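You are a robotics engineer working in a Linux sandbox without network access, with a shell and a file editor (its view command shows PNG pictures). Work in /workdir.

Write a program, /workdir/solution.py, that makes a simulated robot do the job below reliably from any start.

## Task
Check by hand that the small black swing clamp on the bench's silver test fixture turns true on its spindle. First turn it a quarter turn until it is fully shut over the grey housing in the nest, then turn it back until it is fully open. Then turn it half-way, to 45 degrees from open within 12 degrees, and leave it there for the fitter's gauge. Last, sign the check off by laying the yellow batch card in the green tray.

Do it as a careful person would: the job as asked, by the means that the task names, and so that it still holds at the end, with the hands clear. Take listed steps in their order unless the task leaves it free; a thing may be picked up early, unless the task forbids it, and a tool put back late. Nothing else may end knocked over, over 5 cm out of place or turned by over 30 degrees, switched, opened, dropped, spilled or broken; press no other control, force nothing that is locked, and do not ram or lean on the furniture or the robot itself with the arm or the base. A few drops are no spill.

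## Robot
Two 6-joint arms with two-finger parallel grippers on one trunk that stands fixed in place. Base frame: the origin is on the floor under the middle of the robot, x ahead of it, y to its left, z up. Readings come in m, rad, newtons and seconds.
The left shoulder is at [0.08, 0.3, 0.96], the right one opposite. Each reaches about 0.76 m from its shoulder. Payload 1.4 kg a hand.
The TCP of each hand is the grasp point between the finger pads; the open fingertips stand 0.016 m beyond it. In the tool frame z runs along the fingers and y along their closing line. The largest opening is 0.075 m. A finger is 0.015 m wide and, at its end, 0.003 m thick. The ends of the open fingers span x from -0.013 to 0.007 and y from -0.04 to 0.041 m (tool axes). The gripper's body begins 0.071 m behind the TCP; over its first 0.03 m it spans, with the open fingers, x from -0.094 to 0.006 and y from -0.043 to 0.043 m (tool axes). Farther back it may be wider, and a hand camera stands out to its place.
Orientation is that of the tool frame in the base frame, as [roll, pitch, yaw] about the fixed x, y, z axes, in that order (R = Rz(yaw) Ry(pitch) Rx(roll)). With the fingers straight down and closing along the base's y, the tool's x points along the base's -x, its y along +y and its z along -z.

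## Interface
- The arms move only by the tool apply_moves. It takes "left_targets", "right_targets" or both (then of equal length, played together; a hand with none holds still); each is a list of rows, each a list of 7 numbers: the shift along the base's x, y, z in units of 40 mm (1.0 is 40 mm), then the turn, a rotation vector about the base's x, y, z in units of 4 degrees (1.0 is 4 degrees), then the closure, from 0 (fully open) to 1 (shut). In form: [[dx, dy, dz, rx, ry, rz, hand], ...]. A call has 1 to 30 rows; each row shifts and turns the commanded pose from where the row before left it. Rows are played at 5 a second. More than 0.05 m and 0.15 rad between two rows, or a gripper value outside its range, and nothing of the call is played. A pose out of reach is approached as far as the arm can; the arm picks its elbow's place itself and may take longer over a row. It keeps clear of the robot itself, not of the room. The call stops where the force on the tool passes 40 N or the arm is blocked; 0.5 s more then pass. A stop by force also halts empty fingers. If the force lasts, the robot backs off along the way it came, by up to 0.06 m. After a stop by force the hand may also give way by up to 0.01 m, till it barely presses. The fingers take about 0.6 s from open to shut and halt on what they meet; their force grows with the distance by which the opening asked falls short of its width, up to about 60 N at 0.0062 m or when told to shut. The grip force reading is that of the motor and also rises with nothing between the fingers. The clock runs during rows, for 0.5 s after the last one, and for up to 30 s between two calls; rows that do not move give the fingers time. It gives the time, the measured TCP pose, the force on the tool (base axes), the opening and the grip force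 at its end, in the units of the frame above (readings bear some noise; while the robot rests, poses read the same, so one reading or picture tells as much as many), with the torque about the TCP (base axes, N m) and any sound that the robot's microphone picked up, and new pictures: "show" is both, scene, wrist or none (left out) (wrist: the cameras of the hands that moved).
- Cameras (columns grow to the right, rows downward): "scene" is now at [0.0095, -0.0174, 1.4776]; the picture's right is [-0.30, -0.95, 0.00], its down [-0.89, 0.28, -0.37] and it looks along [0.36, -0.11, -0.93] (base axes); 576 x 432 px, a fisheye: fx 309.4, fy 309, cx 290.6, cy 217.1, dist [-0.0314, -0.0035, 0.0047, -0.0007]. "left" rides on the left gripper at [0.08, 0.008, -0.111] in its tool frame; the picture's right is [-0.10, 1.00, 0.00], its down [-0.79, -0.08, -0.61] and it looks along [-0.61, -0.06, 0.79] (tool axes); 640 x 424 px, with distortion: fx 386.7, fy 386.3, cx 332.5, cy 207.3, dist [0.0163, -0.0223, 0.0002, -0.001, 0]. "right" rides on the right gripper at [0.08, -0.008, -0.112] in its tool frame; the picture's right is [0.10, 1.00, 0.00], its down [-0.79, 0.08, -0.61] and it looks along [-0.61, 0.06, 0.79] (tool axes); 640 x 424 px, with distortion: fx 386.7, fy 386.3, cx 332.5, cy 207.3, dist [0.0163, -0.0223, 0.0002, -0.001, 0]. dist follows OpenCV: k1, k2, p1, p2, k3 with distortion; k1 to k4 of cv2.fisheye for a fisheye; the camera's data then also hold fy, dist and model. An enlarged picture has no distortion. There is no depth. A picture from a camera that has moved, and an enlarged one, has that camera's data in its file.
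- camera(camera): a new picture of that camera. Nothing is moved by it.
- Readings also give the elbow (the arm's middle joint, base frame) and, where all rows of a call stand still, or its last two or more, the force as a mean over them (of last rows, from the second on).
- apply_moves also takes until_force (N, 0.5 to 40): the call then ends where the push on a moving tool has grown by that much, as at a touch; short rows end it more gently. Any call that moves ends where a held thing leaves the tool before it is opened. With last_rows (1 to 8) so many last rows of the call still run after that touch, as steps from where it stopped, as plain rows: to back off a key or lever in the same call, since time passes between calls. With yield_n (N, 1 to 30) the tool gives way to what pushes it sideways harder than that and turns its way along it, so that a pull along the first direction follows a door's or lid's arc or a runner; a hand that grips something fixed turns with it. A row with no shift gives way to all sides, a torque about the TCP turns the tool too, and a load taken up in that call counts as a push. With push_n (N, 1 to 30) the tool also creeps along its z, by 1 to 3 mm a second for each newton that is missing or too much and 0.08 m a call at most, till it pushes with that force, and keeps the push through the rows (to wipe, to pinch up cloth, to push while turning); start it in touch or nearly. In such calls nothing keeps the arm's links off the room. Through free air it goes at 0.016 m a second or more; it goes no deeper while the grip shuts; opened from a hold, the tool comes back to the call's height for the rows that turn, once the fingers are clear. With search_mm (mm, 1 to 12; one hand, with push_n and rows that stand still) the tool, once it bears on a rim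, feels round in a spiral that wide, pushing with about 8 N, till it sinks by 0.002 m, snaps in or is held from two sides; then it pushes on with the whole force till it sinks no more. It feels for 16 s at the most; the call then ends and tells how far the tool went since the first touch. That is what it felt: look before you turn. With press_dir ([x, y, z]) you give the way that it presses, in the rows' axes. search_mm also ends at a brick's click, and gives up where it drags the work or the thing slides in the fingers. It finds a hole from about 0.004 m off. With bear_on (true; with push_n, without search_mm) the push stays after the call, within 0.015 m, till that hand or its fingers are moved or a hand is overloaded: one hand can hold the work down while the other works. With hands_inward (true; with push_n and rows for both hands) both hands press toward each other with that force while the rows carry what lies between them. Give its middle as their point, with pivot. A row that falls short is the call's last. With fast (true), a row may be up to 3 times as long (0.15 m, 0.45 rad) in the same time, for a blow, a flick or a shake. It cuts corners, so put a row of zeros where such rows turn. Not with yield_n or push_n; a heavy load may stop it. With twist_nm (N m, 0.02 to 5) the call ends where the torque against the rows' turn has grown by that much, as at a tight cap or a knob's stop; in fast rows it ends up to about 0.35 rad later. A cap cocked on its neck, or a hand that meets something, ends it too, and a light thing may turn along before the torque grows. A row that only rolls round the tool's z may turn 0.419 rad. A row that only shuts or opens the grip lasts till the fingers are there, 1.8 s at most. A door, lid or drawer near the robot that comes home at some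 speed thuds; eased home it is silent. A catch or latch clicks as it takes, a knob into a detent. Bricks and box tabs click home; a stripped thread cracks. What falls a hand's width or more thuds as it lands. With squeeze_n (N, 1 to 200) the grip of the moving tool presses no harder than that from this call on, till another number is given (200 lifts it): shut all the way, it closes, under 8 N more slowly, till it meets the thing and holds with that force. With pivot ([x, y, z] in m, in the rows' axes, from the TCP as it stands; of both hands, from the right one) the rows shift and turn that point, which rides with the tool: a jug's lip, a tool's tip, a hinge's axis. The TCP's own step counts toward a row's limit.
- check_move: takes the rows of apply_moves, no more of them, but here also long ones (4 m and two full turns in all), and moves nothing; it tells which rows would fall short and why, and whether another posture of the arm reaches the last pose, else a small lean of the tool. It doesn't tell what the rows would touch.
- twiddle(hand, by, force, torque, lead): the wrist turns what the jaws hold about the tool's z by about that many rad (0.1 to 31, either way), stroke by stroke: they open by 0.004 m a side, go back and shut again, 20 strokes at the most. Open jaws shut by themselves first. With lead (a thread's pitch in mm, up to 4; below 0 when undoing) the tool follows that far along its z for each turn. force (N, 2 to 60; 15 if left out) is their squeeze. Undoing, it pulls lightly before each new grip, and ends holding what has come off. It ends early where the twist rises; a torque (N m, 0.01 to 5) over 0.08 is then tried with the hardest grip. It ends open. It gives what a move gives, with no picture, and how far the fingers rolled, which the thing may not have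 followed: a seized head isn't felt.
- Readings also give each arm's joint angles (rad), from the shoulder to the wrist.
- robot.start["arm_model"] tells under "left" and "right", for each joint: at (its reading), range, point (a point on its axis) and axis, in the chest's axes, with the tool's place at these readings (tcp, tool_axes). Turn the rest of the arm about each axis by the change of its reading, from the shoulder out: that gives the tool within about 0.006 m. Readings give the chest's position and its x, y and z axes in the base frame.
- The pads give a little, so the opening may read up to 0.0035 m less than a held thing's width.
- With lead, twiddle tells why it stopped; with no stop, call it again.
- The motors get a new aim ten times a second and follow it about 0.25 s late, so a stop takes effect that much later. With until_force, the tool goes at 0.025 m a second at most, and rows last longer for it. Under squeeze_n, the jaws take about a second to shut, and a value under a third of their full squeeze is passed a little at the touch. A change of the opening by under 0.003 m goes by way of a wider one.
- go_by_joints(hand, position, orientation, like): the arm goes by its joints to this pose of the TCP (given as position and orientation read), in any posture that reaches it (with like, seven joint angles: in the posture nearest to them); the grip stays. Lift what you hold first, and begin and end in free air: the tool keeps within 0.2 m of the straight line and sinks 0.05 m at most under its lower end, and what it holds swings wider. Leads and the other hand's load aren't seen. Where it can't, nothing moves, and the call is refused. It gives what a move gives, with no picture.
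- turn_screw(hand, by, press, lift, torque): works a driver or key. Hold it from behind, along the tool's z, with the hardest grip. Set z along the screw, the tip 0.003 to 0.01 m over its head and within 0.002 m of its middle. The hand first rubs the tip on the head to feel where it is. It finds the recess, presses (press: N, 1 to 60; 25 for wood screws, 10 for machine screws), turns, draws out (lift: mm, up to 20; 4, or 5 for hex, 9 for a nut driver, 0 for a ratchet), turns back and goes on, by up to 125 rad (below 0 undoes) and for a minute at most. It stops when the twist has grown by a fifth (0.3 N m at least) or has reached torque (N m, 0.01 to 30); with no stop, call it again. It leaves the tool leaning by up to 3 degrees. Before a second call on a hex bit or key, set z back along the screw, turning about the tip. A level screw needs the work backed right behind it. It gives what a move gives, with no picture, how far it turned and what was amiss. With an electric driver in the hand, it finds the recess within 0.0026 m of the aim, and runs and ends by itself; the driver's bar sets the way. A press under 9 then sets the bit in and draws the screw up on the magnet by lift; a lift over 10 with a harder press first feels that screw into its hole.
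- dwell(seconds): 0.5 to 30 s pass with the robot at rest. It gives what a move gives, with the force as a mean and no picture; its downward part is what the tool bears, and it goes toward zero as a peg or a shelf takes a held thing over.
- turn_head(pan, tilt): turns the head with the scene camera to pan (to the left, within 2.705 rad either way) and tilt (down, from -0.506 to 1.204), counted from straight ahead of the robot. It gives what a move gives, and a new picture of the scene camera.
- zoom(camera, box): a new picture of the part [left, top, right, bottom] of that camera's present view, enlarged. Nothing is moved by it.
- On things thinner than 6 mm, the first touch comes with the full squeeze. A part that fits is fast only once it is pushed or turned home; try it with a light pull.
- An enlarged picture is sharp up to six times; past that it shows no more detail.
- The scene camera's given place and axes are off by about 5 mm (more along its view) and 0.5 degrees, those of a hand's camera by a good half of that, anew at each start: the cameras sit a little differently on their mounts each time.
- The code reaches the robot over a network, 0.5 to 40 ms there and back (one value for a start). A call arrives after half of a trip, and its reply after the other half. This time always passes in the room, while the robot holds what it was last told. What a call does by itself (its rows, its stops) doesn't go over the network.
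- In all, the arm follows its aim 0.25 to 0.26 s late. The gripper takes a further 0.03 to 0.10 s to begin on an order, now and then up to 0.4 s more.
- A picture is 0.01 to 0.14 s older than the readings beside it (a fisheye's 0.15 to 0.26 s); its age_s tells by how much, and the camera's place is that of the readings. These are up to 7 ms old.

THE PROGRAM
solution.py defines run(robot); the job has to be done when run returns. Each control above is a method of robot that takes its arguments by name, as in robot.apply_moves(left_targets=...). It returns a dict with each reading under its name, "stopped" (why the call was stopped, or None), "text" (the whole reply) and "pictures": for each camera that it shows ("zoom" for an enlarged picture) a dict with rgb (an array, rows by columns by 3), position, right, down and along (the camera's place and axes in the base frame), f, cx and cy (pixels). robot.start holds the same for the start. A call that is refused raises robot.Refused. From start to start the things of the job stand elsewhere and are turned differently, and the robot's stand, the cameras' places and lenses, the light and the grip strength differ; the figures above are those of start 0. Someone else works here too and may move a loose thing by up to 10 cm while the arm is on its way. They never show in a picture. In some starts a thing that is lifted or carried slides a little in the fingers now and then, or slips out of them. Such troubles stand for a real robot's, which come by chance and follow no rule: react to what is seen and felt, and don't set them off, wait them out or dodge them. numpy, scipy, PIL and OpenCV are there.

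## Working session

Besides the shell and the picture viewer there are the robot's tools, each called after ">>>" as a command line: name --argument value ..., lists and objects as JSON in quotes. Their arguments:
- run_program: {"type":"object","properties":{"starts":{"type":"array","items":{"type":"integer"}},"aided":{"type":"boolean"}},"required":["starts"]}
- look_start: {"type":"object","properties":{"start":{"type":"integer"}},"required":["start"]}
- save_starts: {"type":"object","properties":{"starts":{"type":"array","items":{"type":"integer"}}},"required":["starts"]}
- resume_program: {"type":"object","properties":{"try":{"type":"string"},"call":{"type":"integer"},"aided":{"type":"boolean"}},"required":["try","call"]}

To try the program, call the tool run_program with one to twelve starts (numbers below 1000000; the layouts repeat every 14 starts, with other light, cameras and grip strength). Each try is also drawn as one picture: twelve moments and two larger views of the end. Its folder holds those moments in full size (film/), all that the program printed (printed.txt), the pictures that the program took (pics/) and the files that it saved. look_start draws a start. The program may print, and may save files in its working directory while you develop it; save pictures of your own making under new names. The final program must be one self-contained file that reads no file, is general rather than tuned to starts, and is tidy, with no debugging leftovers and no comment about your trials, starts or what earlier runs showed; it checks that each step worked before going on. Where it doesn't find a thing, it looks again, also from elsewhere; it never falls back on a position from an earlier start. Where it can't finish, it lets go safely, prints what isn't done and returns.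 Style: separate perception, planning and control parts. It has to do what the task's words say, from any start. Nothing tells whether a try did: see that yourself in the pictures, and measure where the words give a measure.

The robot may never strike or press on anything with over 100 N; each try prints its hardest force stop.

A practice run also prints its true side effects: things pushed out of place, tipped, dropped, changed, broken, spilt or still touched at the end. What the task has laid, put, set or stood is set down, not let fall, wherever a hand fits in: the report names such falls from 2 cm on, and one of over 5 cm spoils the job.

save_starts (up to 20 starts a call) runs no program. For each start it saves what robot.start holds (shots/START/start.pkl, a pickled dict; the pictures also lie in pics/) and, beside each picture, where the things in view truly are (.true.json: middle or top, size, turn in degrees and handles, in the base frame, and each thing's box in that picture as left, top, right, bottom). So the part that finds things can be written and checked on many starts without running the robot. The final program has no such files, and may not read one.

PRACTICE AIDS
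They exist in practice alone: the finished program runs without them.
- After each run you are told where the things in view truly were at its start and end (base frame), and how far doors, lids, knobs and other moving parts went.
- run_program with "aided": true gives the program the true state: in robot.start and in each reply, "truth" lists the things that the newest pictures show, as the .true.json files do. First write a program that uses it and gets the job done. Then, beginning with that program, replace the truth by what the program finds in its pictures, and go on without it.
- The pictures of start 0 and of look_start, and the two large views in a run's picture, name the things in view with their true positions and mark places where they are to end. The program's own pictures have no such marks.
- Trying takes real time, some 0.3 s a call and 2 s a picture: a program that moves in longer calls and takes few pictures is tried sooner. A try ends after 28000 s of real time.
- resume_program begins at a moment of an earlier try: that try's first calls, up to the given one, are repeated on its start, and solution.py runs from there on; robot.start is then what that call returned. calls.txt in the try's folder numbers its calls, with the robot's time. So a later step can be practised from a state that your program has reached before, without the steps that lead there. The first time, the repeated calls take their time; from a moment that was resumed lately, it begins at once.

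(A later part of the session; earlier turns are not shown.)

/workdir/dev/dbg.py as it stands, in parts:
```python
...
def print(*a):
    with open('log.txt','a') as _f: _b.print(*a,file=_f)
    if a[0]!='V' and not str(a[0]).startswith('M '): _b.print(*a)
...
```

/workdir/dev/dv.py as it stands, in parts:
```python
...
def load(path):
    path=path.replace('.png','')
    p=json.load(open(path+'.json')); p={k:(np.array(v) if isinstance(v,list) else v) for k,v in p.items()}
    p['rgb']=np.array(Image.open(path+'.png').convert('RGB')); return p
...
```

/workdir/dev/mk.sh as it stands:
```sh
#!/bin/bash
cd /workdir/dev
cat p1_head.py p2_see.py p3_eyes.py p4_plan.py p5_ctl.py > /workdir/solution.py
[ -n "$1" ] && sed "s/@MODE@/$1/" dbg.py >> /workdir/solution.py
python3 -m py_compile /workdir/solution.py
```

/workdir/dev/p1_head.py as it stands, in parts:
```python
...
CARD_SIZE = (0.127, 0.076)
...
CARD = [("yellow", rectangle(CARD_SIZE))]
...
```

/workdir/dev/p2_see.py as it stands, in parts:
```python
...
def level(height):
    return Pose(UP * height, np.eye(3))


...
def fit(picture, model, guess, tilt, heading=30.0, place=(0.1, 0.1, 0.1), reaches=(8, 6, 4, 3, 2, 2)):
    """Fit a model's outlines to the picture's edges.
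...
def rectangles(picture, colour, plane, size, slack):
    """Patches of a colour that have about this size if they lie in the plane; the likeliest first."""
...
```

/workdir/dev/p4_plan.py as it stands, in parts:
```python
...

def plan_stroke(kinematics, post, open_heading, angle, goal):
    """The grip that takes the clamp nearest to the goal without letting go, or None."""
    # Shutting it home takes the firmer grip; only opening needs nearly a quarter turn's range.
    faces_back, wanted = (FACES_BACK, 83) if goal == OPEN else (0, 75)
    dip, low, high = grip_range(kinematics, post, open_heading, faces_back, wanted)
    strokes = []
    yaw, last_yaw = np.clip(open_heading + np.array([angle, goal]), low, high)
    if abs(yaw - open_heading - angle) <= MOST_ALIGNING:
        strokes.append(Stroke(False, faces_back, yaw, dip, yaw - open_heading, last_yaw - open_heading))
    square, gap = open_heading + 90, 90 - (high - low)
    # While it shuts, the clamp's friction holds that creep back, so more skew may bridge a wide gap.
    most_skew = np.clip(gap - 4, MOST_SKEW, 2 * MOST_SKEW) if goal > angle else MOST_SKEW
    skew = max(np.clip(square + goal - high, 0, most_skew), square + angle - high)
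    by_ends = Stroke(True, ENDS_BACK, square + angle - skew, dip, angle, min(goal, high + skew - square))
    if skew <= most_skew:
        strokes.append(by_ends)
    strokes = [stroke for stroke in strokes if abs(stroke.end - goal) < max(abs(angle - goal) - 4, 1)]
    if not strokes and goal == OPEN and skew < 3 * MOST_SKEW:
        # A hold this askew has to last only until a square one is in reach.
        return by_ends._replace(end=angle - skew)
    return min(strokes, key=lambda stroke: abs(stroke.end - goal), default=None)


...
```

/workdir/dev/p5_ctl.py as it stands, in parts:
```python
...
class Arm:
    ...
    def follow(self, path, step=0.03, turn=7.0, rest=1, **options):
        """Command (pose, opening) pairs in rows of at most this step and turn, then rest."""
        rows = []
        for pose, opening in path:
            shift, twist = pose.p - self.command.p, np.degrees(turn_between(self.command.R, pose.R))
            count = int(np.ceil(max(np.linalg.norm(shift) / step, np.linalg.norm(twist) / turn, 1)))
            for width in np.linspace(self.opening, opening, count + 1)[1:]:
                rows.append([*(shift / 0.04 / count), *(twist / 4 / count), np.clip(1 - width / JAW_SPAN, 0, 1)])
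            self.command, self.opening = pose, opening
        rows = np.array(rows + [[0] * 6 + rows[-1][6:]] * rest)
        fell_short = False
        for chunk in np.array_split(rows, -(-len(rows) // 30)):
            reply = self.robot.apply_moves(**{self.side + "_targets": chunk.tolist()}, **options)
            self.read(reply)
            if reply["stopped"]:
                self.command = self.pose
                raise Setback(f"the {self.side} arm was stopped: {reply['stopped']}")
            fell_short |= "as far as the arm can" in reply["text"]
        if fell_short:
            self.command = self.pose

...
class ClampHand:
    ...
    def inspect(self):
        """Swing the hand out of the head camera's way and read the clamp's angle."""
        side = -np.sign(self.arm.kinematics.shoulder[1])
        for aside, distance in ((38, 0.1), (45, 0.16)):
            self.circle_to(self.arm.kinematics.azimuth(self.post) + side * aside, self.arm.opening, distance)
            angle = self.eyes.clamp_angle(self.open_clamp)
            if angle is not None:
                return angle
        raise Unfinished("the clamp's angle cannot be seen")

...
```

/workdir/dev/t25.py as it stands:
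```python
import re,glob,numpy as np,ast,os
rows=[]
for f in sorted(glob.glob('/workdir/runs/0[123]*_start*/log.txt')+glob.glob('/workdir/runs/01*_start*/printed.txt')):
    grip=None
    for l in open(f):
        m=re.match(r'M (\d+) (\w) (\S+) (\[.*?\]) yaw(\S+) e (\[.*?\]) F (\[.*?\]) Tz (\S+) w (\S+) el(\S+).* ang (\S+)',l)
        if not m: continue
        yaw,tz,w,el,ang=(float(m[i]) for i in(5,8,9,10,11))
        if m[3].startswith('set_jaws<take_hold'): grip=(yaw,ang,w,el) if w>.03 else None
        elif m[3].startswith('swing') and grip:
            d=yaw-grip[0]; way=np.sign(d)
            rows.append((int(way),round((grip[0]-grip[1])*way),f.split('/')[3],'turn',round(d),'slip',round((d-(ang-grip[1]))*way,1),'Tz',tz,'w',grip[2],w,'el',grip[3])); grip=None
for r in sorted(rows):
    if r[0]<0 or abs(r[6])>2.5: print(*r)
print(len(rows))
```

```bash
cd /workdir/runs; for s in 110 40 103 36 31 66; do echo "== $s"; grep -E "plan_stroke|clamp_angle|Trying" 034_start$s/log.txt | sed 's/ q \[.*//; s/V //; s/plan_stroke//; s/clamp_angle/=>/' | tr '\n' ' '; echo; done; cd ../dev; python3 t25.py | grep 034_; grep -h -E "swing|set_jaws<take" ../runs/034_start110/log.txt | cut -c1-150 | sed -n 8,32p
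```

```text
== 110
 [True 0.003 -9.294 -10 0.000 35.157] => 33.435  [False 0 -53.005 -10 37.288 90.000] => 90.522  [False 0.008 0.228 -10 90.522 35.127] => 35.464  [True 0.003 25.270 -10 35.464 25.564] => 25.533  [True 0.003 24.399 -10 25.533 0.000] => -0.029  [True 0.003 -9.323 -10 -0.029 35.662] => 34.640  [False 0 -53.037 -10 37.256 45.000] => 45.160 
== 40
 [True 0.003 -9.524 -10 0.000 36.664] => 36.329  [False 0 -52.978 -10 37.546 90.000] => 90.112  [False 0.008 -0.412 -10 90.112 34.422] => 35.722  [True 0.003 25.231 -10 35.722 25.755] => 25.521  [True 0.003 24.497 -10 25.521 0.000] => 0.055  [True 0.003 -9.469 -10 0.055 35.890] => 36.024  [False 0 -53.035 -10 37.489 45.000] => 44.613 
== 103
 [True 0.003 -11.055 -4 0.000 38.866] => 38.523  [False 0 -47.265 -4 42.791 90.000] => 90.385  [False 0.008 0.330 -10 90.385 36.580] => 38.745  [True 0.003 32.081 -10 38.745 0.000] => -0.052  [True 0.003 -9.107 -8 -0.052 39.155] => 38.789  [False 0 -47.207 -4 42.848 45.000] => 44.555 
== 36
 [True 0.003 -8.886 -4 0.000 37.752] => 37.151  [False 0 -48.113 -4 41.773 90.000] => 89.941  [False 0.008 0.054 -8 89.941 37.637] => 37.666  [True 0.003 32.070 -8 37.666 0.000] => 0.093  [True 0.003 -9.793 -4 0.093 39.083] => 38.233  [False 0 -48.150 -4 41.736 45.000] => 44.485 
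== 31
 [True 0.003 -10.007 -8 0.000 36.314] => 38.893  [False 0 -52.114 -4 38.893 90.000] => 91.156  [False 0.008 0.149 -8 91.156 34.105] => 32.944  [True 0.003 28.511 -8 32.944 0.000] => -0.057  [True 0.003 -10.063 -4 -0.057 36.363] => 38.267  [False 0 -51.721 -4 39.286 45.000] => 41.405 
== 66
 [True 0.003 -8.774 -4 0.000 46.465] => 48.001  [False 0 -41.773 -4 48.001 90.000] => 90.338  [False 0.008 0.564 -4 90.338 38.404] => 38.998  [True 0.003 38.899 -4 38.998 0.000] => 0.008  [True 0.003 -4.200 -4 0.008 45.000] => 46.108 
-1 0 034_start40 turn -18 slip -0.2 Tz 0.15 w 0.0397 0.0397 el 0.58
-1 0 034_start66 turn -31 slip -0.3 Tz 0.2 w 0.0402 0.04 el 0.83
-1 2 034_start110 turn -17 slip -0.6 Tz 0.22 w 0.0396 0.0396 el 0.65
-1 5 034_start31 turn -26 slip -0.4 Tz 0.13 w 0.0398 0.0398 el 0.79
-1 6 034_start103 turn -30 slip -0.7 Tz 0.17 w 0.04 0.0398 el 0.6
-1 6 034_start36 turn -29 slip 0.1 Tz 0.27 w 0.0402 0.0402 el 0.62
-1 9 034_start40 turn -10 slip -0.0 Tz 0.1 w 0.0394 0.0394 el 0.5
-1 10 034_start110 turn -10 slip -0.4 Tz -0.11 w 0.0394 0.0394 el 0.46
M 83 l swing<turn_home [0.756, 0.152, 1.06] yaw-0 e [0, 0, 3] F [-1, 3, 1] Tz -0.37 w 0.0075 el1.15 click    ang 89.6
M 84 l swing<turn_home [0.756, 0.152, 1.06] yaw1 e [0, 0, 3] F [-3, 4, 0] Tz -0.8 w 0.0078 el1.14     ang 90.0
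M 111 l set_jaws<take_hold [0.752, 0.155, 1.059] yaw-0 e [-2, -1, 4] F [-5, 2, 1] Tz -0.13 w 0.0075 el1.19     ang 90.0
M 117 l swing<turn_to [0.751, 0.155, 1.061] yaw-55 e [-6, -3, 2] F [11, 1, 3] Tz -0.12 w 0.0077 el0.48     ang 35.3
M 142 l set_jaws<take_hold [0.764, 0.15, 1.072] yaw26 e [-2, 1, 7] F [1, 0, 1] Tz 0.06 w 0.0394 el0.46     ang 35.8
M 144 l swing<turn_to [0.762, 0.149, 1.071] yaw16 e [-3, 0, 5] F [-14, 4, 0] Tz -0.11 w 0.0394 el0.88     ang 25.4
M 171 l set_jaws<take_hold [0.758, 0.149, 1.067] yaw24 e [-2, -1, 4] F [-6, 2, 0] Tz -0.07 w 0.0396 el0.65     ang 25.7
M 174 l swing<turn_home [0.755, 0.148, 1.066] yaw7 e [-3, -1, 2] F [-10, 0, 0] Tz 0.22 w 0.0396 el1.07     ang 8.1
M 175 l swing<turn_home [0.754, 0.148, 1.067] yaw5 e [-3, -1, 2] F [-1, -2, 1] Tz 0.23 w 0.0395 el1.09     ang 6.9
M 176 l swing<turn_home [0.754, 0.148, 1.067] yaw4 e [-3, -1, 2] F [-4, -2, -1] Tz 0.24 w 0.0395 el1.11     ang 5.0
M 178 l swing<turn_home [0.754, 0.148, 1.067] yaw1 e [-3, -1, 2] F [-5, -2, 0] Tz 0.27 w 0.0394 el1.13     ang 3.2
M 179 l swing<turn_home [0.754, 0.148, 1.067] yaw-1 e [-3, -1, 2] F [-5, -2, 1] Tz 0.26 w 0.0394 el1.15     ang 1.1
M 180 l swing<turn_home [0.754, 0.148, 1.067] yaw-3 e [-3, -1, 2] F [-3, -1, 0] Tz 0.52 w 0.0394 el1.16     ang -0.0
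M 208 l set_jaws<take_hold [0.751, 0.147, 1.069] yaw-9 e [-3, 1, 6] F [-6, 2, 0] Tz 0.08 w 0.04 el1.20     ang 0.2
M 212 l swing<turn_to [0.757, 0.146, 1.069] yaw25 e [-1, -1, 9] F [0, -1, 2] Tz 0.06 w 0.04 el0.60     ang 34.7
M 237 l set_jaws<take_hold [0.754, 0.151, 1.066] yaw-52 e [0, 3, 5] F [-4, 1, 0] Tz -0.07 w 0.0076 el0.59     ang 38.2
M 239 l swing<turn_to [0.753, 0.151, 1.064] yaw-46 e [-1, 3, 4] F [-1, 2, 0] Tz 0.03 w 0.0076 el0.85     ang 44.8
```

```bash
cd /workdir/dev; ./mk.sh; cp ../solution.py clean_035.py; awk 'length>110' ../solution.py | wc -l; awk 'length>120' ../solution.py | wc -l; python3 -m pyflakes ../solution.py 2>&1 | head
```

```text
7
0
python3.13: No module named pyflakes
```

>>> run_program --starts '[112,113,114,115,116,117,118,119,120,121,122,124]'

```text
start 112: the program ran to its end; ended at 315 s after 171 calls; force stops 0; side effects: none; picture: runs/035_start112/film.png
truly, at the start (base frame, m): test fixture clamp middle [0.738, 0.187, 1.064], turned to 0.0 degrees (shut 90.0, open 0.0); batch card middle [0.443, -0.013, 0.88], turned 118.0 degrees; green pass tray middle [0.458, -0.253, 0.902], turned -100.0 degrees; terminal block middle [0.645, 0.29, 0.893], turned -114.0 degrees; terminal block middle [0.65, 0.38, 0.893], turned -87.0 degrees; switch housing middle [0.648, 0.5, 0.892], turned -87.0 degrees
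truly, at the end (base frame, m): test fixture clamp middle [0.748, 0.191, 1.06], turned to 40.9 degrees (shut 90.0, open 0.0); batch card middle [0.48, -0.276, 0.884], turned 70.0 degrees; green pass tray middle [0.458, -0.253, 0.902], turned -100.0 degrees; switch housing middle [0.648, 0.5, 0.892], turned -87.0 degrees
truly, parts that move: test fixture clamp turns from 90 (shut) to 0 (open) degrees: 0 at the start, 0 to 90 on the way, 40.9 at the end; press ram slides from -1 (shut) to 52 (open) mm: -0 at the start, -0 to -0 on the way, -0 at the end; test fixture clamp spindle slides from 0 (shut) to 8 (open) mm: 0 at the start, 0 to 8 on the way, 3.6 at the end; test fixture tilting table turns from 0 (shut) to 65 (open) degrees: 0 at the start, 0 to 0 on the way, 0 at the end; press lever turns from 0 (shut) to 70 (open) degrees: -0 at the start, -0 to -0 on the way, -0 at the end; test fixture clamp pad slides from 0 (shut) to 3 (open) mm: -0 at the start, -0 to 1.2 on the way, -0 at the end; air valve turns from 0 (shut) to 90 (open) degrees: 90 at the start, 90 to 90 on the way, 90 at the end; top drawer slides from 0 (shut) to 420 (open) mm: 0 at the start, 0 to 0 on the way, 0 at the end
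The clamp stands at 89 degrees from open.
The clamp stands at 0 degrees from open.
The clamp stands at 41 degrees from open.
The card lies in the tray.
Done.

start 113: the program ran to its end; ended at 312 s after 171 calls; force stops 0; side effects: none; picture: runs/035_start113/film.png
truly, at the start (base frame, m): test fixture clamp middle [0.738, 0.237, 1.064], turned to 0.0 degrees (shut 90.0, open 0.0); batch card middle [0.435, 0.176, 0.88], turned -143.0 degrees; green pass tray middle [0.407, -0.141, 0.902], turned 93.0 degrees; terminal block middle [0.57, 0.4, 0.893], turned -87.0 degrees; top drawer middle [0.552, -0.455, 0.676], slid to 0.0 (shut 0.0, open 0.42); terminal block middle [0.59, 0.034, 0.905], turned -90.0 degrees; switch housing middle [0.602, 0.012, 0.896], turned -90.0 degrees; switch housing middle [0.602, -0.132, 0.896], turned -87.0 degrees; terminal block middle [0.589, -0.111, 0.905], turned -87.0 degrees
truly, at the end (base frame, m): test fixture clamp middle [0.748, 0.241, 1.06], turned to 42.6 degrees (shut 90.0, open 0.0); batch card middle [0.417, -0.184, 0.884], turned 143.0 degrees; green pass tray middle [0.407, -0.141, 0.902], turned 93.0 degrees; terminal block middle [0.57, 0.4, 0.893], turned -87.0 degrees; terminal block middle [0.565, 0.31, 0.893], turned -114.0 degrees; switch housing middle [0.648, 0.55, 0.892], turned -87.0 degrees
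truly, parts that move: test fixture clamp turns from 90 (shut) to 0 (open) degrees: 0 at the start, 0 to 90 on the way, 42.6 at the end; top drawer slides from 0 (shut) to 420 (open) mm: 0 at the start, 0 to 0 on the way, 0 at the end; test fixture clamp spindle slides from 0 (shut) to 8 (open) mm: 0 at the start, 0 to 8 on the way, 3.8 at the end; press ram slides from -1 (shut) to 52 (open) mm: -0 at the start, -0 to -0 on the way, -0 at the end; test fixture tilting table turns from 0 (shut) to 65 (open) degrees: 0 at the start, 0 to 0 on the way, 0 at the end; test fixture clamp pad slides from 0 (shut) to 3 (open) mm: -0 at the start, -0 to 1.2 on the way, -0 at the end; press lever turns from 0 (shut) to 70 (open) degrees: -0 at the start, -0 to -0 on the way, -0 at the end; air valve turns from 0 (shut) to 90 (open) degrees: 90 at the start, 90 to 90 on the way, 90 at the end
The clamp stands at 90 degrees from open.
The clamp stands at 0 degrees from open.
The clamp stands at 42 degrees from open.
The card lies in the tray.
Done.

start 114: the program ran to its end; ended at 365 s after 185 calls; force stops 0; side effects: none; picture: runs/035_start114/film.png
truly, at the start (base frame, m): test fixture clamp middle [0.738, 0.187, 1.064], turned to 0.0 degrees (shut 90.0, open 0.0); batch card middle [0.534, -0.011, 0.88], turned -122.0 degrees; green pass tray middle [0.447, -0.331, 0.902], turned -22.0 degrees; terminal block middle [0.65, 0.276, 0.893], turned -87.0 degrees; terminal block middle [0.645, 0.186, 0.893], turned -114.0 degrees; switch housing middle [0.648, 0.5, 0.892], turned -87.0 degrees
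truly, at the end (base frame, m): test fixture clamp middle [0.749, 0.191, 1.06], turned to 44.5 degrees (shut 90.0, open 0.0); batch card middle [0.602, 0.001, 0.88], turned -128.0 degrees; green pass tray middle [0.447, -0.331, 0.902], turned -22.0 degrees; switch housing middle [0.648, 0.5, 0.892], turned -87.0 degrees
truly, parts that move: test fixture clamp turns from 90 (shut) to 0 (open) degrees: 0 at the start, 0 to 90 on the way, 44.5 at the end; press ram slides from -1 (shut) to 52 (open) mm: -0 at the start, -0 to -0 on the way, -0 at the end; test fixture clamp spindle slides from 0 (shut) to 8 (open) mm: 0 at the start, 0 to 8 on the way, 4 at the end; test fixture tilting table turns from 0 (shut) to 65 (open) degrees: 0 at the start, 0 to 0 on the way, 0 at the end; press lever turns from 0 (shut) to 70 (open) degrees: -0 at the start, -0 to -0 on the way, -0 at the end; test fixture clamp pad slides from 0 (shut) to 3 (open) mm: -0 at the start, -0 to 1.2 on the way, -0 at the end; air valve turns from 0 (shut) to 90 (open) degrees: 90 at the start, 90 to 90 on the way, 90 at the end; main switch turns from 0 (shut) to 90 (open) degrees: 90 at the start, 90 to 90 on the way, 90 at the end
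The clamp stands at 90 degrees from open.
The clamp stands at 0 degrees from open.
The clamp stands at 45 degrees from open.
Stopped, as the card is out of reach. Not done: lay the card in the tray.

start 115: the program ran to its end; ended at 364 s after 199 calls; force stops 0; side effects: none; picture: runs/035_start115/film.png
truly, at the start (base frame, m): test fixture clamp middle [0.738, 0.137, 1.064], turned to 0.0 degrees (shut 90.0, open 0.0); batch card middle [0.418, -0.078, 0.88], turned -68.0 degrees; green pass tray middle [0.478, -0.313, 0.902], turned 100.0 degrees; terminal block middle [0.65, 0.201, 0.893], turned -87.0 degrees; terminal block middle [0.645, 0.111, 0.893], turned -114.0 degrees; top drawer middle [0.552, -0.555, 0.676], slid to 0.0 (shut 0.0, open 0.42); terminal block middle [0.669, -0.31, 0.905], turned -87.0 degrees; switch housing middle [0.682, -0.331, 0.896], turned -87.0 degrees; switch housing middle [0.648, 0.45, 0.892], turned -87.0 degrees; switch housing middle [0.682, -0.187, 0.896], turned -90.0 degrees; terminal block middle [0.67, -0.165, 0.905], turned -90.0 degrees
truly, at the end (base frame, m): test fixture clamp middle [0.748, 0.141, 1.06], turned to 41.7 degrees (shut 90.0, open 0.0); batch card middle [0.499, -0.312, 0.884], turned -94.0 degrees; green pass tray middle [0.478, -0.313, 0.902], turned 100.0 degrees; switch housing middle [0.648, 0.45, 0.892], turned -87.0 degrees
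truly, parts that move: test fixture clamp turns from 90 (shut) to 0 (open) degrees: 0 at the start, 0 to 90 on the way, 41.7 at the end; top drawer slides from 0 (shut) to 420 (open) mm: 0 at the start, 0 to 0 on the way, 0 at the end; press ram slides from -1 (shut) to 52 (open) mm: -0 at the start, -0 to -0 on the way, -0 at the end; press lever turns from 0 (shut) to 70 (open) degrees: -0 at the start, -0 to -0 on the way, -0 at the end; test fixture clamp spindle slides from 0 (shut) to 8 (open) mm: 0 at the start, 0 to 8 on the way, 3.7 at the end; test fixture tilting table turns from 0 (shut) to 65 (open) degrees: 0 at the start, 0 to 0 on the way, 0 at the end; test fixture clamp pad slides from 0 (shut) to 3 (open) mm: -0 at the start, -0 to 1.2 on the way, -0 at the end; air valve turns from 0 (shut) to 90 (open) degrees: 90 at the start, 90 to 90 on the way, 90 at the end
The clamp stands at 90 degrees from open.
The clamp stands at 0 degrees from open.
The clamp stands at 41 degrees from open.
Trying again: the card is not where it was
The card lies in the tray.
Done.

start 116: the program ran to its end; ended at 359 s after 202 calls; force stops 0; side effects: none; picture: runs/035_start116/film.png
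truly, at the start (base frame, m): test fixture clamp middle [0.738, 0.287, 1.064], turned to 0.0 degrees (shut 90.0, open 0.0); batch card middle [0.533, 0.107, 0.88], turned -44.0 degrees; green pass tray middle [0.461, -0.198, 0.902], turned -179.0 degrees; top drawer middle [0.552, -0.405, 0.676], slid to 0.0 (shut 0.0, open 0.42); terminal block middle [0.645, 0.284, 0.893], turned -114.0 degrees; terminal block middle [0.65, 0.374, 0.893], turned -87.0 degrees; terminal block middle [0.67, 0.008, 0.905], turned -90.0 degrees; switch housing middle [0.682, -0.158, 0.896], turned -87.0 degrees; terminal block middle [0.669, -0.137, 0.905], turned -87.0 degrees
truly, at the end (base frame, m): test fixture clamp middle [0.749, 0.291, 1.06], turned to 44.8 degrees (shut 90.0, open 0.0); batch card middle [0.429, -0.213, 0.884], turned -96.0 degrees; green pass tray middle [0.459, -0.196, 0.902], turned -180.0 degrees
truly, parts that move: test fixture clamp turns from 90 (shut) to 0 (open) degrees: 0 at the start, 0 to 90 on the way, 44.8 at the end; top drawer slides from 0 (shut) to 420 (open) mm: 0 at the start, 0 to 0 on the way, 0 at the end; test fixture clamp spindle slides from 0 (shut) to 8 (open) mm: 0 at the start, 0 to 8 on the way, 4 at the end; test fixture clamp pad slides from 0 (shut) to 3 (open) mm: -0 at the start, -0 to 1.2 on the way, -0 at the end; test fixture tilting table turns from 0 (shut) to 65 (open) degrees: 0 at the start, 0 to 0 on the way, 0 at the end; press ram slides from -1 (shut) to 52 (open) mm: -0 at the start, -0 to -0 on the way, -0 at the end; press lever turns from 0 (shut) to 70 (open) degrees: -0 at the start, -0 to -0 on the way, -0 at the end; air valve turns from 0 (shut) to 90 (open) degrees: 90 at the start, 90 to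 90 on the way, 90 at the end
The clamp stands at 90 degrees from open.
The clamp stands at 0 degrees from open.
The clamp stands at 45 degrees from open.
The card lies in the tray.
Done.

start 117: the program ran to its end; ended at 368 s after 202 calls; force stops 0; side effects: none; picture: runs/035_start117/film.png
truly, at the start (base frame, m): test fixture clamp middle [0.738, 0.187, 1.064], turned to 0.0 degrees (shut 90.0, open 0.0); batch card middle [0.452, 0.101, 0.88], turned -144.0 degrees; green pass tray middle [0.473, -0.199, 0.902], turned -98.0 degrees; terminal block middle [0.645, 0.225, 0.893], turned -114.0 degrees; top drawer middle [0.552, -0.505, 0.676], slid to 0.0 (shut 0.0, open 0.42); terminal block middle [0.65, 0.315, 0.893], turned -87.0 degrees; terminal block middle [0.669, -0.196, 0.905], turned -87.0 degrees; switch housing middle [0.682, -0.217, 0.896], turned -87.0 degrees; switch housing middle [0.648, 0.5, 0.892], turned -87.0 degrees
truly, at the end (base frame, m): test fixture clamp middle [0.748, 0.191, 1.06], turned to 43.8 degrees (shut 90.0, open 0.0); batch card middle [0.492, -0.188, 0.884], turned -96.0 degrees; green pass tray middle [0.473, -0.199, 0.902], turned -98.0 degrees
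truly, parts that move: test fixture clamp turns from 90 (shut) to 0 (open) degrees: 0 at the start, 0 to 90 on the way, 43.8 at the end; top drawer slides from 0 (shut) to 420 (open) mm: 0 at the start, 0 to 0 on the way, 0 at the end; press ram slides from -1 (shut) to 52 (open) mm: -0 at the start, -0 to -0 on the way, -0 at the end; test fixture clamp spindle slides from 0 (shut) to 8 (open) mm: 0 at the start, 0 to 8 on the way, 3.9 at the end; press lever turns from 0 (shut) to 70 (open) degrees: -0 at the start, -0 to -0 on the way, -0 at the end; test fixture tilting table turns from 0 (shut) to 65 (open) degrees: 0 at the start, 0 to 0 on the way, 0 at the end; test fixture clamp pad slides from 0 (shut) to 3 (open) mm: -0 at the start, -0 to 1.2 on the way, -0 at the end; air valve turns from 0 (shut) to 90 (open) degrees: 90 at the start, 90 to 90 on the way, 90 at the end
The clamp stands at 90 degrees from open.
The clamp stands at 0 degrees from open.
The clamp stands at 44 degrees from open.
Trying again: the card is not where it was
The card lies in the tray.
Done.

start 118: the program ran to its end; ended at 317 s after 169 calls; force stops 0; side effects: none; picture: runs/035_start118/film.png
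truly, at the start (base frame, m): test fixture clamp middle [0.738, 0.287, 1.064], turned to 0.0 degrees (shut 90.0, open 0.0); batch card middle [0.442, 0.133, 0.88], turned -103.0 degrees; green pass tray middle [0.426, -0.14, 0.902], turned -66.0 degrees; terminal block middle [0.614, 0.36, 0.893], turned -114.0 degrees; top drawer middle [0.552, -0.405, 0.676], slid to 0.0 (shut 0.0, open 0.42); terminal block middle [0.639, 0.084, 0.905], turned -90.0 degrees; terminal block middle [0.619, 0.45, 0.893], turned -87.0 degrees; switch housing middle [0.651, 0.062, 0.896], turned -90.0 degrees
truly, at the end (base frame, m): test fixture clamp middle [0.749, 0.291, 1.06], turned to 44.4 degrees (shut 90.0, open 0.0); batch card middle [0.459, -0.185, 0.884], turned -145.0 degrees; green pass tray middle [0.425, -0.138, 0.902], turned -66.0 degrees; terminal block middle [0.619, 0.45, 0.893], turned -87.0 degrees; terminal block middle [0.614, 0.36, 0.893], turned -114.0 degrees
truly, parts that move: test fixture clamp turns from 90 (shut) to 0 (open) degrees: 0 at the start, 0 to 90 on the way, 44.4 at the end; top drawer slides from 0 (shut) to 420 (open) mm: 0 at the start, 0 to 0 on the way, 0 at the end; test fixture clamp spindle slides from 0 (shut) to 8 (open) mm: 0 at the start, 0 to 8 on the way, 3.9 at the end; test fixture clamp pad slides from 0 (shut) to 3 (open) mm: -0 at the start, -0 to 1.2 on the way, -0 at the end; test fixture tilting table turns from 0 (shut) to 65 (open) degrees: 0 at the start, 0 to 0 on the way, 0 at the end; press ram slides from -1 (shut) to 52 (open) mm: -0 at the start, -0 to -0 on the way, -0 at the end; press lever turns from 0 (shut) to 70 (open) degrees: -0 at the start, -0 to -0 on the way, -0 at the end; air valve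 turns from 0 (shut) to 90 (open) degrees: 90 at the start, 90 to 90 on the way, 90 at the end
The clamp stands at 90 degrees from open.
The clamp stands at 0 degrees from open.
The clamp stands at 45 degrees from open.
The card lies in the tray.
Done.

start 119: the program ran to its end; ended at 318 s after 168 calls; force stops 0; side effects: none; picture: runs/035_start119/film.png
truly, at the start (base frame, m): test fixture clamp middle [0.738, 0.287, 1.064], turned to 0.0 degrees (shut 90.0, open 0.0); batch card middle [0.531, 0.128, 0.88], turned 179.0 degrees; green pass tray middle [0.435, -0.174, 0.902], turned -77.0 degrees; top drawer middle [0.552, -0.405, 0.676], slid to 0.0 (shut 0.0, open 0.42); terminal block middle [0.645, 0.334, 0.893], turned -114.0 degrees; terminal block middle [0.65, 0.424, 0.893], turned -87.0 degrees; terminal block middle [0.67, 0.058, 0.905], turned -90.0 degrees; switch housing middle [0.682, 0.036, 0.896], turned -90.0 degrees
truly, at the end (base frame, m): test fixture clamp middle [0.749, 0.291, 1.06], turned to 45.5 degrees (shut 90.0, open 0.0); batch card middle [0.471, -0.187, 0.884], turned 113.0 degrees; green pass tray middle [0.435, -0.174, 0.902], turned -77.0 degrees; terminal block middle [0.65, 0.424, 0.893], turned -87.0 degrees; switch housing middle [0.648, 0.6, 0.892], turned -87.0 degrees
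truly, parts that move: test fixture clamp turns from 90 (shut) to 0 (open) degrees: 0 at the start, 0 to 90 on the way, 45.5 at the end; top drawer slides from 0 (shut) to 420 (open) mm: 0 at the start, 0 to 0 on the way, 0 at the end; test fixture clamp spindle slides from 0 (shut) to 8 (open) mm: 0 at the start, 0 to 8 on the way, 4 at the end; test fixture clamp pad slides from 0 (shut) to 3 (open) mm: -0 at the start, -0 to 1.2 on the way, -0 at the end; test fixture tilting table turns from 0 (shut) to 65 (open) degrees: 0 at the start, 0 to 0 on the way, 0 at the end; press ram slides from -1 (shut) to 52 (open) mm: -0 at the start, -0 to -0 on the way, -0 at the end; press lever turns from 0 (shut) to 70 (open) degrees: -0 at the start, -0 to -0 on the way, -0 at the end; air valve turns from 0 (shut) to 90 (open) degrees: 90 at the start, 90 to 90 on the way, 90 at the end
The clamp stands at 90 degrees from open.
The clamp stands at 0 degrees from open.
The clamp stands at 46 degrees from open.
The card lies in the tray.
Done.

start 120: the program ran to its end; ended at 344 s after 189 calls; force stops 0; side effects: none; picture: runs/035_start120/film.png
truly, at the start (base frame, m): test fixture clamp middle [0.738, 0.187, 1.064], turned to 0.0 degrees (shut 90.0, open 0.0); batch card middle [0.435, 0.082, 0.88], turned 138.0 degrees; green pass tray middle [0.437, -0.167, 0.902], turned 111.0 degrees; terminal block middle [0.645, 0.233, 0.893], turned -114.0 degrees; top drawer middle [0.552, -0.505, 0.676], slid to 0.0 (shut 0.0, open 0.42); terminal block middle [0.65, 0.323, 0.893], turned -87.0 degrees; terminal block middle [0.669, -0.188, 0.905], turned -87.0 degrees; switch housing middle [0.682, -0.209, 0.896], turned -87.0 degrees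; switch housing middle [0.648, 0.5, 0.892], turned -87.0 degrees
truly, at the end (base frame, m): test fixture clamp middle [0.749, 0.192, 1.06], turned to 46.0 degrees (shut 90.0, open 0.0); batch card middle [0.446, -0.179, 0.884], turned 87.0 degrees; green pass tray middle [0.437, -0.167, 0.902], turned 111.0 degrees; switch housing middle [0.648, 0.5, 0.892], turned -87.0 degrees
truly, parts that move: test fixture clamp turns from 90 (shut) to 0 (open) degrees: 0 at the start, 0 to 90 on the way, 46 at the end; top drawer slides from 0 (shut) to 420 (open) mm: 0 at the start, 0 to 0 on the way, 0 at the end; press ram slides from -1 (shut) to 52 (open) mm: -0 at the start, -0 to -0 on the way, -0 at the end; test fixture clamp spindle slides from 0 (shut) to 8 (open) mm: 0 at the start, 0 to 8 on the way, 4.1 at the end; press lever turns from 0 (shut) to 70 (open) degrees: -0 at the start, -0 to -0 on the way, -0 at the end; test fixture tilting table turns from 0 (shut) to 65 (open) degrees: 0 at the start, 0 to 0 on the way, 0 at the end; test fixture clamp pad slides from 0 (shut) to 3 (open) mm: -0 at the start, -0 to 1.2 on the way, -0 at the end; air valve turns from 0 (shut) to 90 (open) degrees: 90 at the start, 90 to 90 on the way, 90 at the end
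The clamp stands at 90 degrees from open.
The clamp stands at 0 degrees from open.
The clamp stands at 46 degrees from open.
The card lies in the tray.
Done.

start 121: the program ran to its end; ended at 340 s after 182 calls; force stops 0; side effects: none; picture: runs/035_start121/film.png
truly, at the start (base frame, m): test fixture clamp middle [0.738, 0.187, 1.064], turned to 0.0 degrees (shut 90.0, open 0.0); batch card middle [0.52, 0.125, 0.88], turned 152.0 degrees; green pass tray middle [0.418, -0.158, 0.902], turned 81.0 degrees; terminal block middle [0.589, 0.26, 0.893], turned -114.0 degrees; top drawer middle [0.552, -0.505, 0.676], slid to 0.0 (shut 0.0, open 0.42); switch housing middle [0.626, -0.182, 0.896], turned -87.0 degrees; terminal block middle [0.613, -0.161, 0.905], turned -87.0 degrees; terminal block middle [0.614, -0.016, 0.905], turned -90.0 degrees; switch housing middle [0.648, 0.5, 0.892], turned -87.0 degrees; switch housing middle [0.626, -0.038, 0.896], turned -90.0 degrees
truly, at the end (base frame, m): test fixture clamp middle [0.749, 0.191, 1.06], turned to 44.8 degrees (shut 90.0, open 0.0); batch card middle [0.439, -0.176, 0.884], turned 88.0 degrees; green pass tray middle [0.417, -0.157, 0.902], turned 81.0 degrees; terminal block middle [0.594, 0.35, 0.893], turned -87.0 degrees; switch housing middle [0.648, 0.5, 0.892], turned -87.0 degrees
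truly, parts that move: test fixture clamp turns from 90 (shut) to 0 (open) degrees: 0 at the start, 0 to 90 on the way, 44.8 at the end; top drawer slides from 0 (shut) to 420 (open) mm: 0 at the start, 0 to 0 on the way, 0 at the end; press ram slides from -1 (shut) to 52 (open) mm: -0 at the start, -0 to -0 on the way, -0 at the end; test fixture clamp spindle slides from 0 (shut) to 8 (open) mm: 0 at the start, 0 to 8 on the way, 4 at the end; test fixture tilting table turns from 0 (shut) to 65 (open) degrees: 0 at the start, 0 to 0 on the way, 0 at the end; press lever turns from 0 (shut) to 70 (open) degrees: -0 at the start, -0 to -0 on the way, -0 at the end; test fixture clamp pad slides from 0 (shut) to 3 (open) mm: -0 at the start, -0 to 1.2 on the way, -0 at the end; air valve turns from 0 (shut) to 90 (open) degrees: 90 at the start, 90 to 90 on the way, 90 at the end
The clamp stands at 90 degrees from open.
The clamp stands at 0 degrees from open.
The clamp stands at 45 degrees from open.
The card lies in the tray.
Done.

start 122: the program ran to its end; ended at 318 s after 174 calls; force stops 0; side effects: none; picture: runs/035_start122/film.png
truly, at the start (base frame, m): test fixture clamp middle [0.738, 0.237, 1.064], turned to 0.0 degrees (shut 90.0, open 0.0); batch card middle [0.478, 0.003, 0.88], turned -6.0 degrees; green pass tray middle [0.436, -0.34, 0.902], turned 58.0 degrees; terminal block middle [0.65, 0.303, 0.893], turned -87.0 degrees; terminal block middle [0.645, 0.213, 0.893], turned -114.0 degrees; switch housing middle [0.648, 0.55, 0.892], turned -87.0 degrees
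truly, at the end (base frame, m): test fixture clamp middle [0.749, 0.241, 1.06], turned to 45.3 degrees (shut 90.0, open 0.0); batch card middle [0.468, -0.431, 0.884], turned -32.0 degrees; green pass tray middle [0.446, -0.421, 0.902], turned 56.0 degrees; switch housing middle [0.648, 0.55, 0.892], turned -87.0 degrees
truly, parts that move: test fixture clamp turns from 90 (shut) to 0 (open) degrees: 0 at the start, 0 to 90 on the way, 45.3 at the end; test fixture clamp spindle slides from 0 (shut) to 8 (open) mm: 0 at the start, 0 to 8 on the way, 4 at the end; press ram slides from -1 (shut) to 52 (open) mm: -0 at the start, -0 to -0 on the way, -0 at the end; test fixture tilting table turns from 0 (shut) to 65 (open) degrees: 0 at the start, 0 to 0 on the way, 0 at the end; test fixture clamp pad slides from 0 (shut) to 3 (open) mm: -0 at the start, -0 to 1.2 on the way, -0 at the end; press lever turns from 0 (shut) to 70 (open) degrees: -0 at the start, -0 to -0 on the way, -0 at the end; air valve turns from 0 (shut) to 90 (open) degrees: 90 at the start, 90 to 90 on the way, 90 at the end; main switch turns from 0 (shut) to 90 (open) degrees: 90 at the start, 90 to 90 on the way, 90 at the end
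The clamp stands at 90 degrees from open.
The clamp stands at 0 degrees from open.
The clamp stands at 45 degrees from open.
The card lies in the tray.
Done.

start 124: the program ran to its end; ended at 392 s after 206 calls; force stops 0; side effects: none; picture: runs/035_start124/film.png
truly, at the start (base frame, m): test fixture clamp middle [0.738, 0.137, 1.064], turned to 0.0 degrees (shut 90.0, open 0.0); batch card middle [0.4, 0.052, 0.88], turned 59.0 degrees; green pass tray middle [0.394, -0.25, 0.902], turned -89.0 degrees; terminal block middle [0.583, 0.3, 0.893], turned -87.0 degrees; terminal block middle [0.578, 0.21, 0.893], turned -114.0 degrees; switch housing middle [0.648, 0.45, 0.892], turned -87.0 degrees
truly, at the end (base frame, m): test fixture clamp middle [0.748, 0.141, 1.06], turned to 43.7 degrees (shut 90.0, open 0.0); batch card middle [0.406, -0.28, 0.884], turned 93.0 degrees; green pass tray middle [0.394, -0.25, 0.902], turned -89.0 degrees; terminal block middle [0.583, 0.3, 0.893], turned -87.0 degrees
truly, parts that move: test fixture clamp turns from 90 (shut) to 0 (open) degrees: 0 at the start, 0 to 90 on the way, 43.7 at the end; press ram slides from -1 (shut) to 52 (open) mm: -0 at the start, -0 to -0 on the way, -0 at the end; press lever turns from 0 (shut) to 70 (open) degrees: -0 at the start, -0 to -0 on the way, -0 at the end; test fixture clamp spindle slides from 0 (shut) to 8 (open) mm: 0 at the start, 0 to 8 on the way, 3.9 at the end; test fixture tilting table turns from 0 (shut) to 65 (open) degrees: 0 at the start, 0 to 0 on the way, 0 at the end; test fixture clamp pad slides from 0 (shut) to 3 (open) mm: -0 at the start, -0 to 1.2 on the way, -0 at the end; air valve turns from 0 (shut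) to 90 (open) degrees: 90 at the start, 90 to 90 on the way, 90 at the end; main switch turns from 0 (shut) to 90 (open) degrees: 90 at the start, 90 to 90 on the way, 90 at the end
The clamp stands at 90 degrees from open.
Trying again: the hand does not get to the clamp's tab
The clamp stands at 0 degrees from open.
The clamp stands at 43 degrees from open.
The card lies in the tray.
Done.
```

View /workdir/runs/035_start114/film.png

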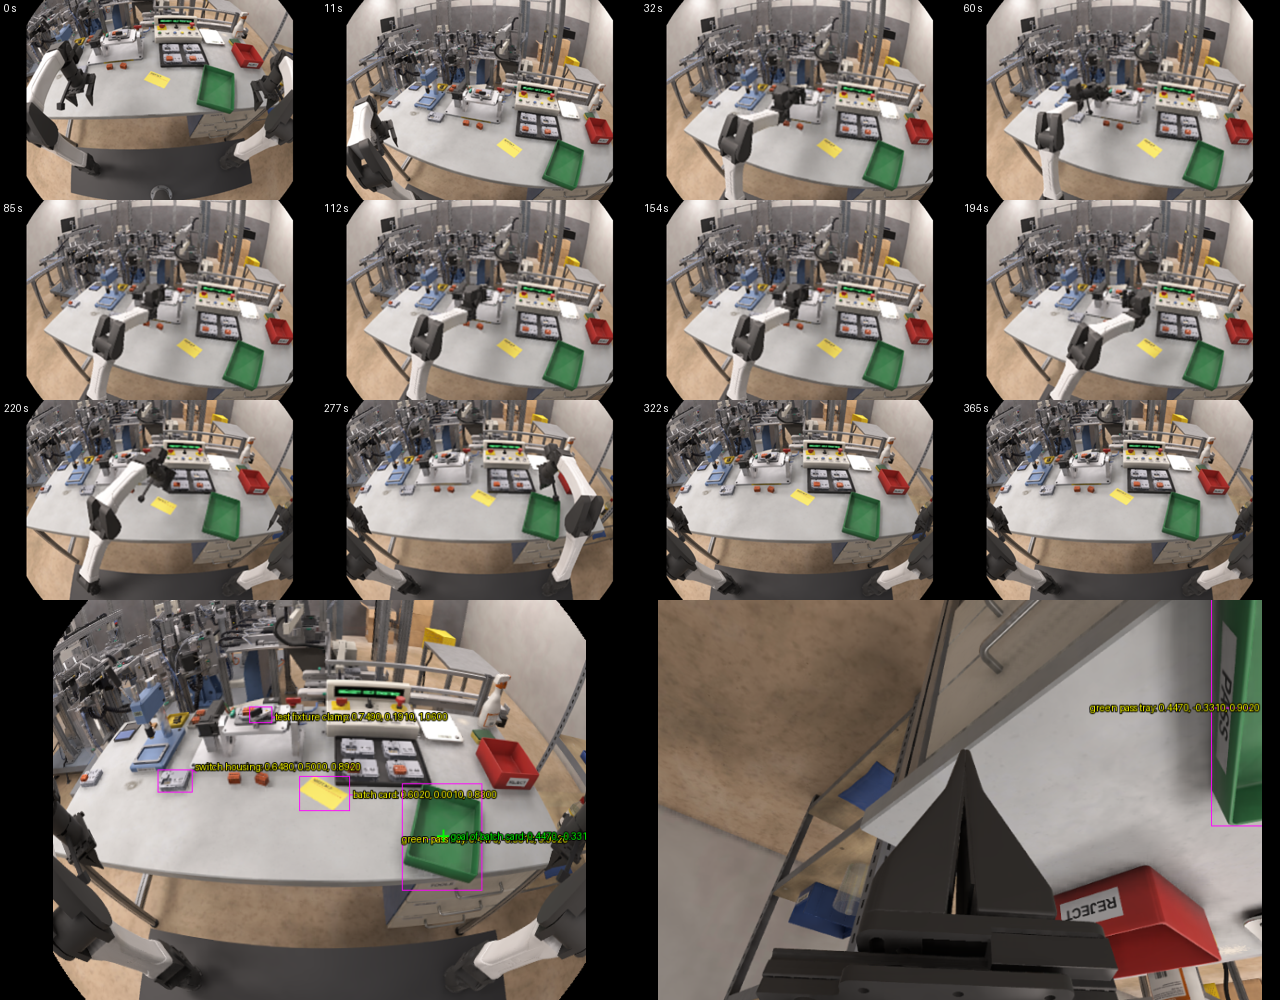

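```bash
cd /workdir/runs; tail -75 035_start114/calls.txt | tr '\n' ';' | sed 's/apply_moves/M/g'; echo; ls 035_start114/pics | grep png | tail -36 | tr '\n' ' '
```

```text
111 225.9 s camera;112 227.0 s zoom;113 228.5 s M;114 229.4 s M;115 231.0 s M;116 231.0 s zoom;117 232.7 s M;118 235.1 s M;119 236.4 s M;120 240.8 s M;121 244.9 s M;122 245.0 s camera;123 245.1 s zoom;124 251.7 s M;125 255.7 s M;126 255.7 s camera;127 257.8 s M;128 257.8 s camera;129 260.4 s M;130 260.5 s camera;131 261.4 s zoom;132 263.1 s M;133 264.1 s M;134 265.0 s M;135 266.8 s M;136 266.8 s zoom;137 268.5 s M;138 271.3 s M;139 272.9 s M;140 276.8 s M;141 280.8 s M;142 280.8 s camera;143 280.9 s zoom;144 289.6 s M;145 293.8 s M;146 293.8 s camera;147 296.0 s M;148 296.0 s camera;149 298.6 s M;150 298.6 s camera;151 299.5 s zoom;152 301.1 s M;153 302.1 s M;154 304.1 s M;155 304.1 s zoom;156 306.4 s M;157 306.4 s zoom;158 308.7 s M;159 311.7 s M;160 313.2 s M;161 317.4 s M;162 321.5 s M;163 321.6 s camera;164 321.7 s zoom;165 330.6 s M;166 334.8 s M;167 334.8 s camera;168 337.5 s M;169 337.5 s camera;170 340.2 s M;171 340.3 s camera;172 341.1 s zoom;173 342.9 s M;174 343.9 s M;175 346.2 s M;176 346.3 s zoom;177 348.5 s M;178 348.6 s zoom;179 351.2 s M;180 354.6 s M;181 356.1 s M;182 360.3 s M;183 364.4 s M;184 364.5 s camera;185 364.6 s zoom;
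109_left.png 113_left.png 123_zoom.png 127_scene.png 129_scene.png 130_zoom.png 134_left.png 136_left.png 138_left.png 139_zoom.png 143_zoom.png 150_scene.png 151_zoom.png 154_right.png 156_right.png 159_right.png 160_zoom.png 165_zoom.png 172_scene.png 173_zoom.png 176_right.png 179_right.png 181_right.png 182_zoom.png 186_zoom.png 188_zoom.png 195_scene.png 196_zoom.png 199_right.png 201_right.png 204_right.png 205_zoom.png 209_zoom.png 211_zoom.png 218_scene.png 219_zoom.png 
```

```bash
cd /workdir/dev; cat > t27.py <<'EOF'
from dv import *
d='/workdir/runs/035_start114/pics/'
for n in ('130','139','143','151','160','165','173','182','186','188','196','205','209','211','219'):
    p=load(d+n+'_zoom')
    r=rectangles(p,'yellow',level(0.885),CARD_SIZE,0.5)
    if r:
        m=fit(p,CARD,r[0],tilt=0.05,place=(0.1,0.1,0.0001)); print(n,np.round(m.pose.p,3),round(m.pose.heading),round(m.quality,2))
EOF
python3 t27.py; grep -h -A3 "press<slide" ../runs/033_start{4,16,49,101,103,68}/log.txt | grep -v "^V" | cut -c1-140 | grep -B2 -A0 "drag" | head -60
```

```text
130 [ 0.54  -0.017  0.885] 58 1.0
139 [ 0.54  -0.017  0.885] 58 0.9
143 [ 0.557 -0.028  0.885] 58 0.82
151 [ 0.566 -0.033  0.885] 57 1.0
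160 [ 0.566 -0.034  0.885] 57 0.95
165 [ 0.589 -0.022  0.885] 57 0.74
173 [ 0.598 -0.014  0.885] 55 1.0
182 [ 0.597 -0.014  0.885] 55 0.91
186 [ 0.606 -0.008  0.885] 54 0.75
188 [ 0.606 -0.008  0.885] 54 0.55
196 [ 0.605 -0.01   0.885] 54 1.0
205 [ 0.604 -0.01   0.885] 54 0.82
209 [ 0.612 -0.003  0.885] 52 0.62
211 [ 0.612 -0.002  0.885] 52 0.57
219 [ 0.61  -0.005  0.885] 52 1.0
M 33 l press<slide [0.562, 0.11, 0.895] yaw-26 e [1, -2, 1] F [8, -3, 4] Tz 0.06 w 0.0 el1.18     card [0.536, 0.106, 0.88] -44.0 0
M 34 l press<slide [0.572, 0.107, 0.894] yaw-25 e [11, -6, 26] F [4, -3, 7] Tz 0.03 w 0.0 el1.23     card [0.547, 0.102, 0.88] -44.0 0
M 37 l drag<slide [0.546, 0.107, 0.894] yaw-25 e [25, -7, 22] F [6, -1, 4] Tz -0.04 w 0.0 el1.48     card [0.525, 0.105, 0.88] -44.0 0
--
M 76 l press<slide [0.368, 0.108, 0.896] yaw-35 e [1, -1, 7] F [3, -2, 6] Tz -0.01 w 0.0 el1.79     card [0.367, 0.103, 0.88] -46.0 0
M 78 l press<slide [0.368, 0.108, 0.896] yaw-35 e [1, -1, 19] F [1, -2, 13] Tz 0.02 w 0.0 el1.81     card [0.367, 0.103, 0.88] -46.0 0
M 79 l drag<slide [0.366, 0.106, 0.896] yaw-33 e [12, -2, 19] F [3, 0, 10] Tz -0.04 w 0.0 el1.86     card [0.367, 0.103, 0.88] -46.0 0
--
M 51 l press<slide [0.62, 0.052, 0.905] yaw-29 e [3, 0, -1] F [8, -2, 2] Tz 0.0 w 0.0 el1.07     ang 0.0
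M 53 l press<slide [0.638, 0.044, 0.903] yaw-29 e [20, -8, 31] F [5, -2, 5] Tz 0.03 w 0.0 el1.14     ang 0.0
M 55 l drag<slide [0.6, 0.048, 0.903] yaw-28 e [22, -5, 27] F [6, -2, 3] Tz -0.03 w 0.0 el1.42     card [0.574, 0.066, 0.88] -116.0 0
--
M 97 l press<slide [0.533, 0.116, 0.902] yaw-28 e [0, 0, -2] F [6, -3, 1] Tz -0.01 w 0.0 el1.18     card [0.501, 0.105, 0.88] -140.0 0
M 98 l press<slide [0.535, 0.116, 0.9] yaw-27 e [2, 0, 19] F [2, 0, 7] Tz 0.02 w 0.0 el1.24     card [0.503, 0.104, 0.88] -140.0 0
M 100 l drag<slide [0.517, 0.101, 0.902] yaw-24 e [21, 1, 17] F [5, -2, 4] Tz -0.02 w 0.0 el1.42     card [0.49, 0.092, 0.88] -140.0 0
--
M 32 l press<slide [0.578, 0.126, 0.904] yaw-22 e [1, 1, 13] F [5, -1, 6] Tz -0.1 w 0.0 el1.04     card [0.532, 0.128, 0.88] 179.0 0
M 33 l press<slide [0.583, 0.124, 0.903] yaw-22 e [7, -1, 38] F [2, 0, 12] Tz -0.02 w 0.0 el1.10     card [0.539, 0.125, 0.88] 179.0 0
M 35 l drag<slide [0.572, 0.122, 0.905] yaw-19 e [36, -4, 36] F [5, 0, 5] Tz -0.04 w 0.0 el1.37     card [0.533, 0.124, 0.88] 179.0 0
--
M 54 r press<slide [0.518, -0.077, 0.898] yaw29 e [3, 0, 11] F [4, 2, 6] Tz 0.06 w 0.0 el1.21     card [0.498, -0.082, 0.88] -63.0 0
M 55 r press<slide [0.518, -0.077, 0.896] yaw29 e [3, 0, 33] F [3, 1, 12] Tz 0.05 w 0.0 el1.26     card [0.498, -0.081, 0.88] -63.0 0
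M 57 r drag<slide [0.511, -0.074, 0.897] yaw24 e [36, 3, 29] F [6, 1, 6] Tz 0.06 w 0.0 el1.48     card [0.495, -0.08, 0.88] -63.0 0
--
M 30 l press<slide [0.475, 0.11, 0.894] yaw-28 e [1, -1, 10] F [2, -1, 3] Tz 0.04 w 0.0 el1.24     card [0.452, 0.101, 0.88] -144.0 0
M 32 l press<slide [0.475, 0.109, 0.893] yaw-28 e [1, -2, 27] F [2, -1, 11] Tz 0.02 w 0.0 el1.27     card [0.452, 0.101, 0.88] -144.0 0
M 34 l drag<slide [0.467, 0.107, 0.892] yaw-23 e [32, -4, 23] F [5, 0, 6] Tz -0.04 w 0.0 el1.49     card [0.448, 0.1, 0.88] -144.0 0
--
M 28 l press<slide [0.413, 0.06, 0.895] yaw-36 e [0, -3, 13] F [3, -2, 7] Tz -0.03 w 0.0 el1.47     card [0.4, 0.052, 0.88] 59.0 0
M 29 l press<slide [0.413, 0.061, 0.894] yaw-36 e [0, -2, 27] F [2, -3, 12] Tz 0.02 w 0.0 el1.50     card [0.4, 0.052, 0.88] 59.0 0
M 31 l drag<slide [0.406, 0.058, 0.894] yaw-30 e [32, -5, 24] F [4, 0, 7] Tz -0.04 w 0.0 el1.67     card [0.397, 0.05, 0.88] 59.0 0
```

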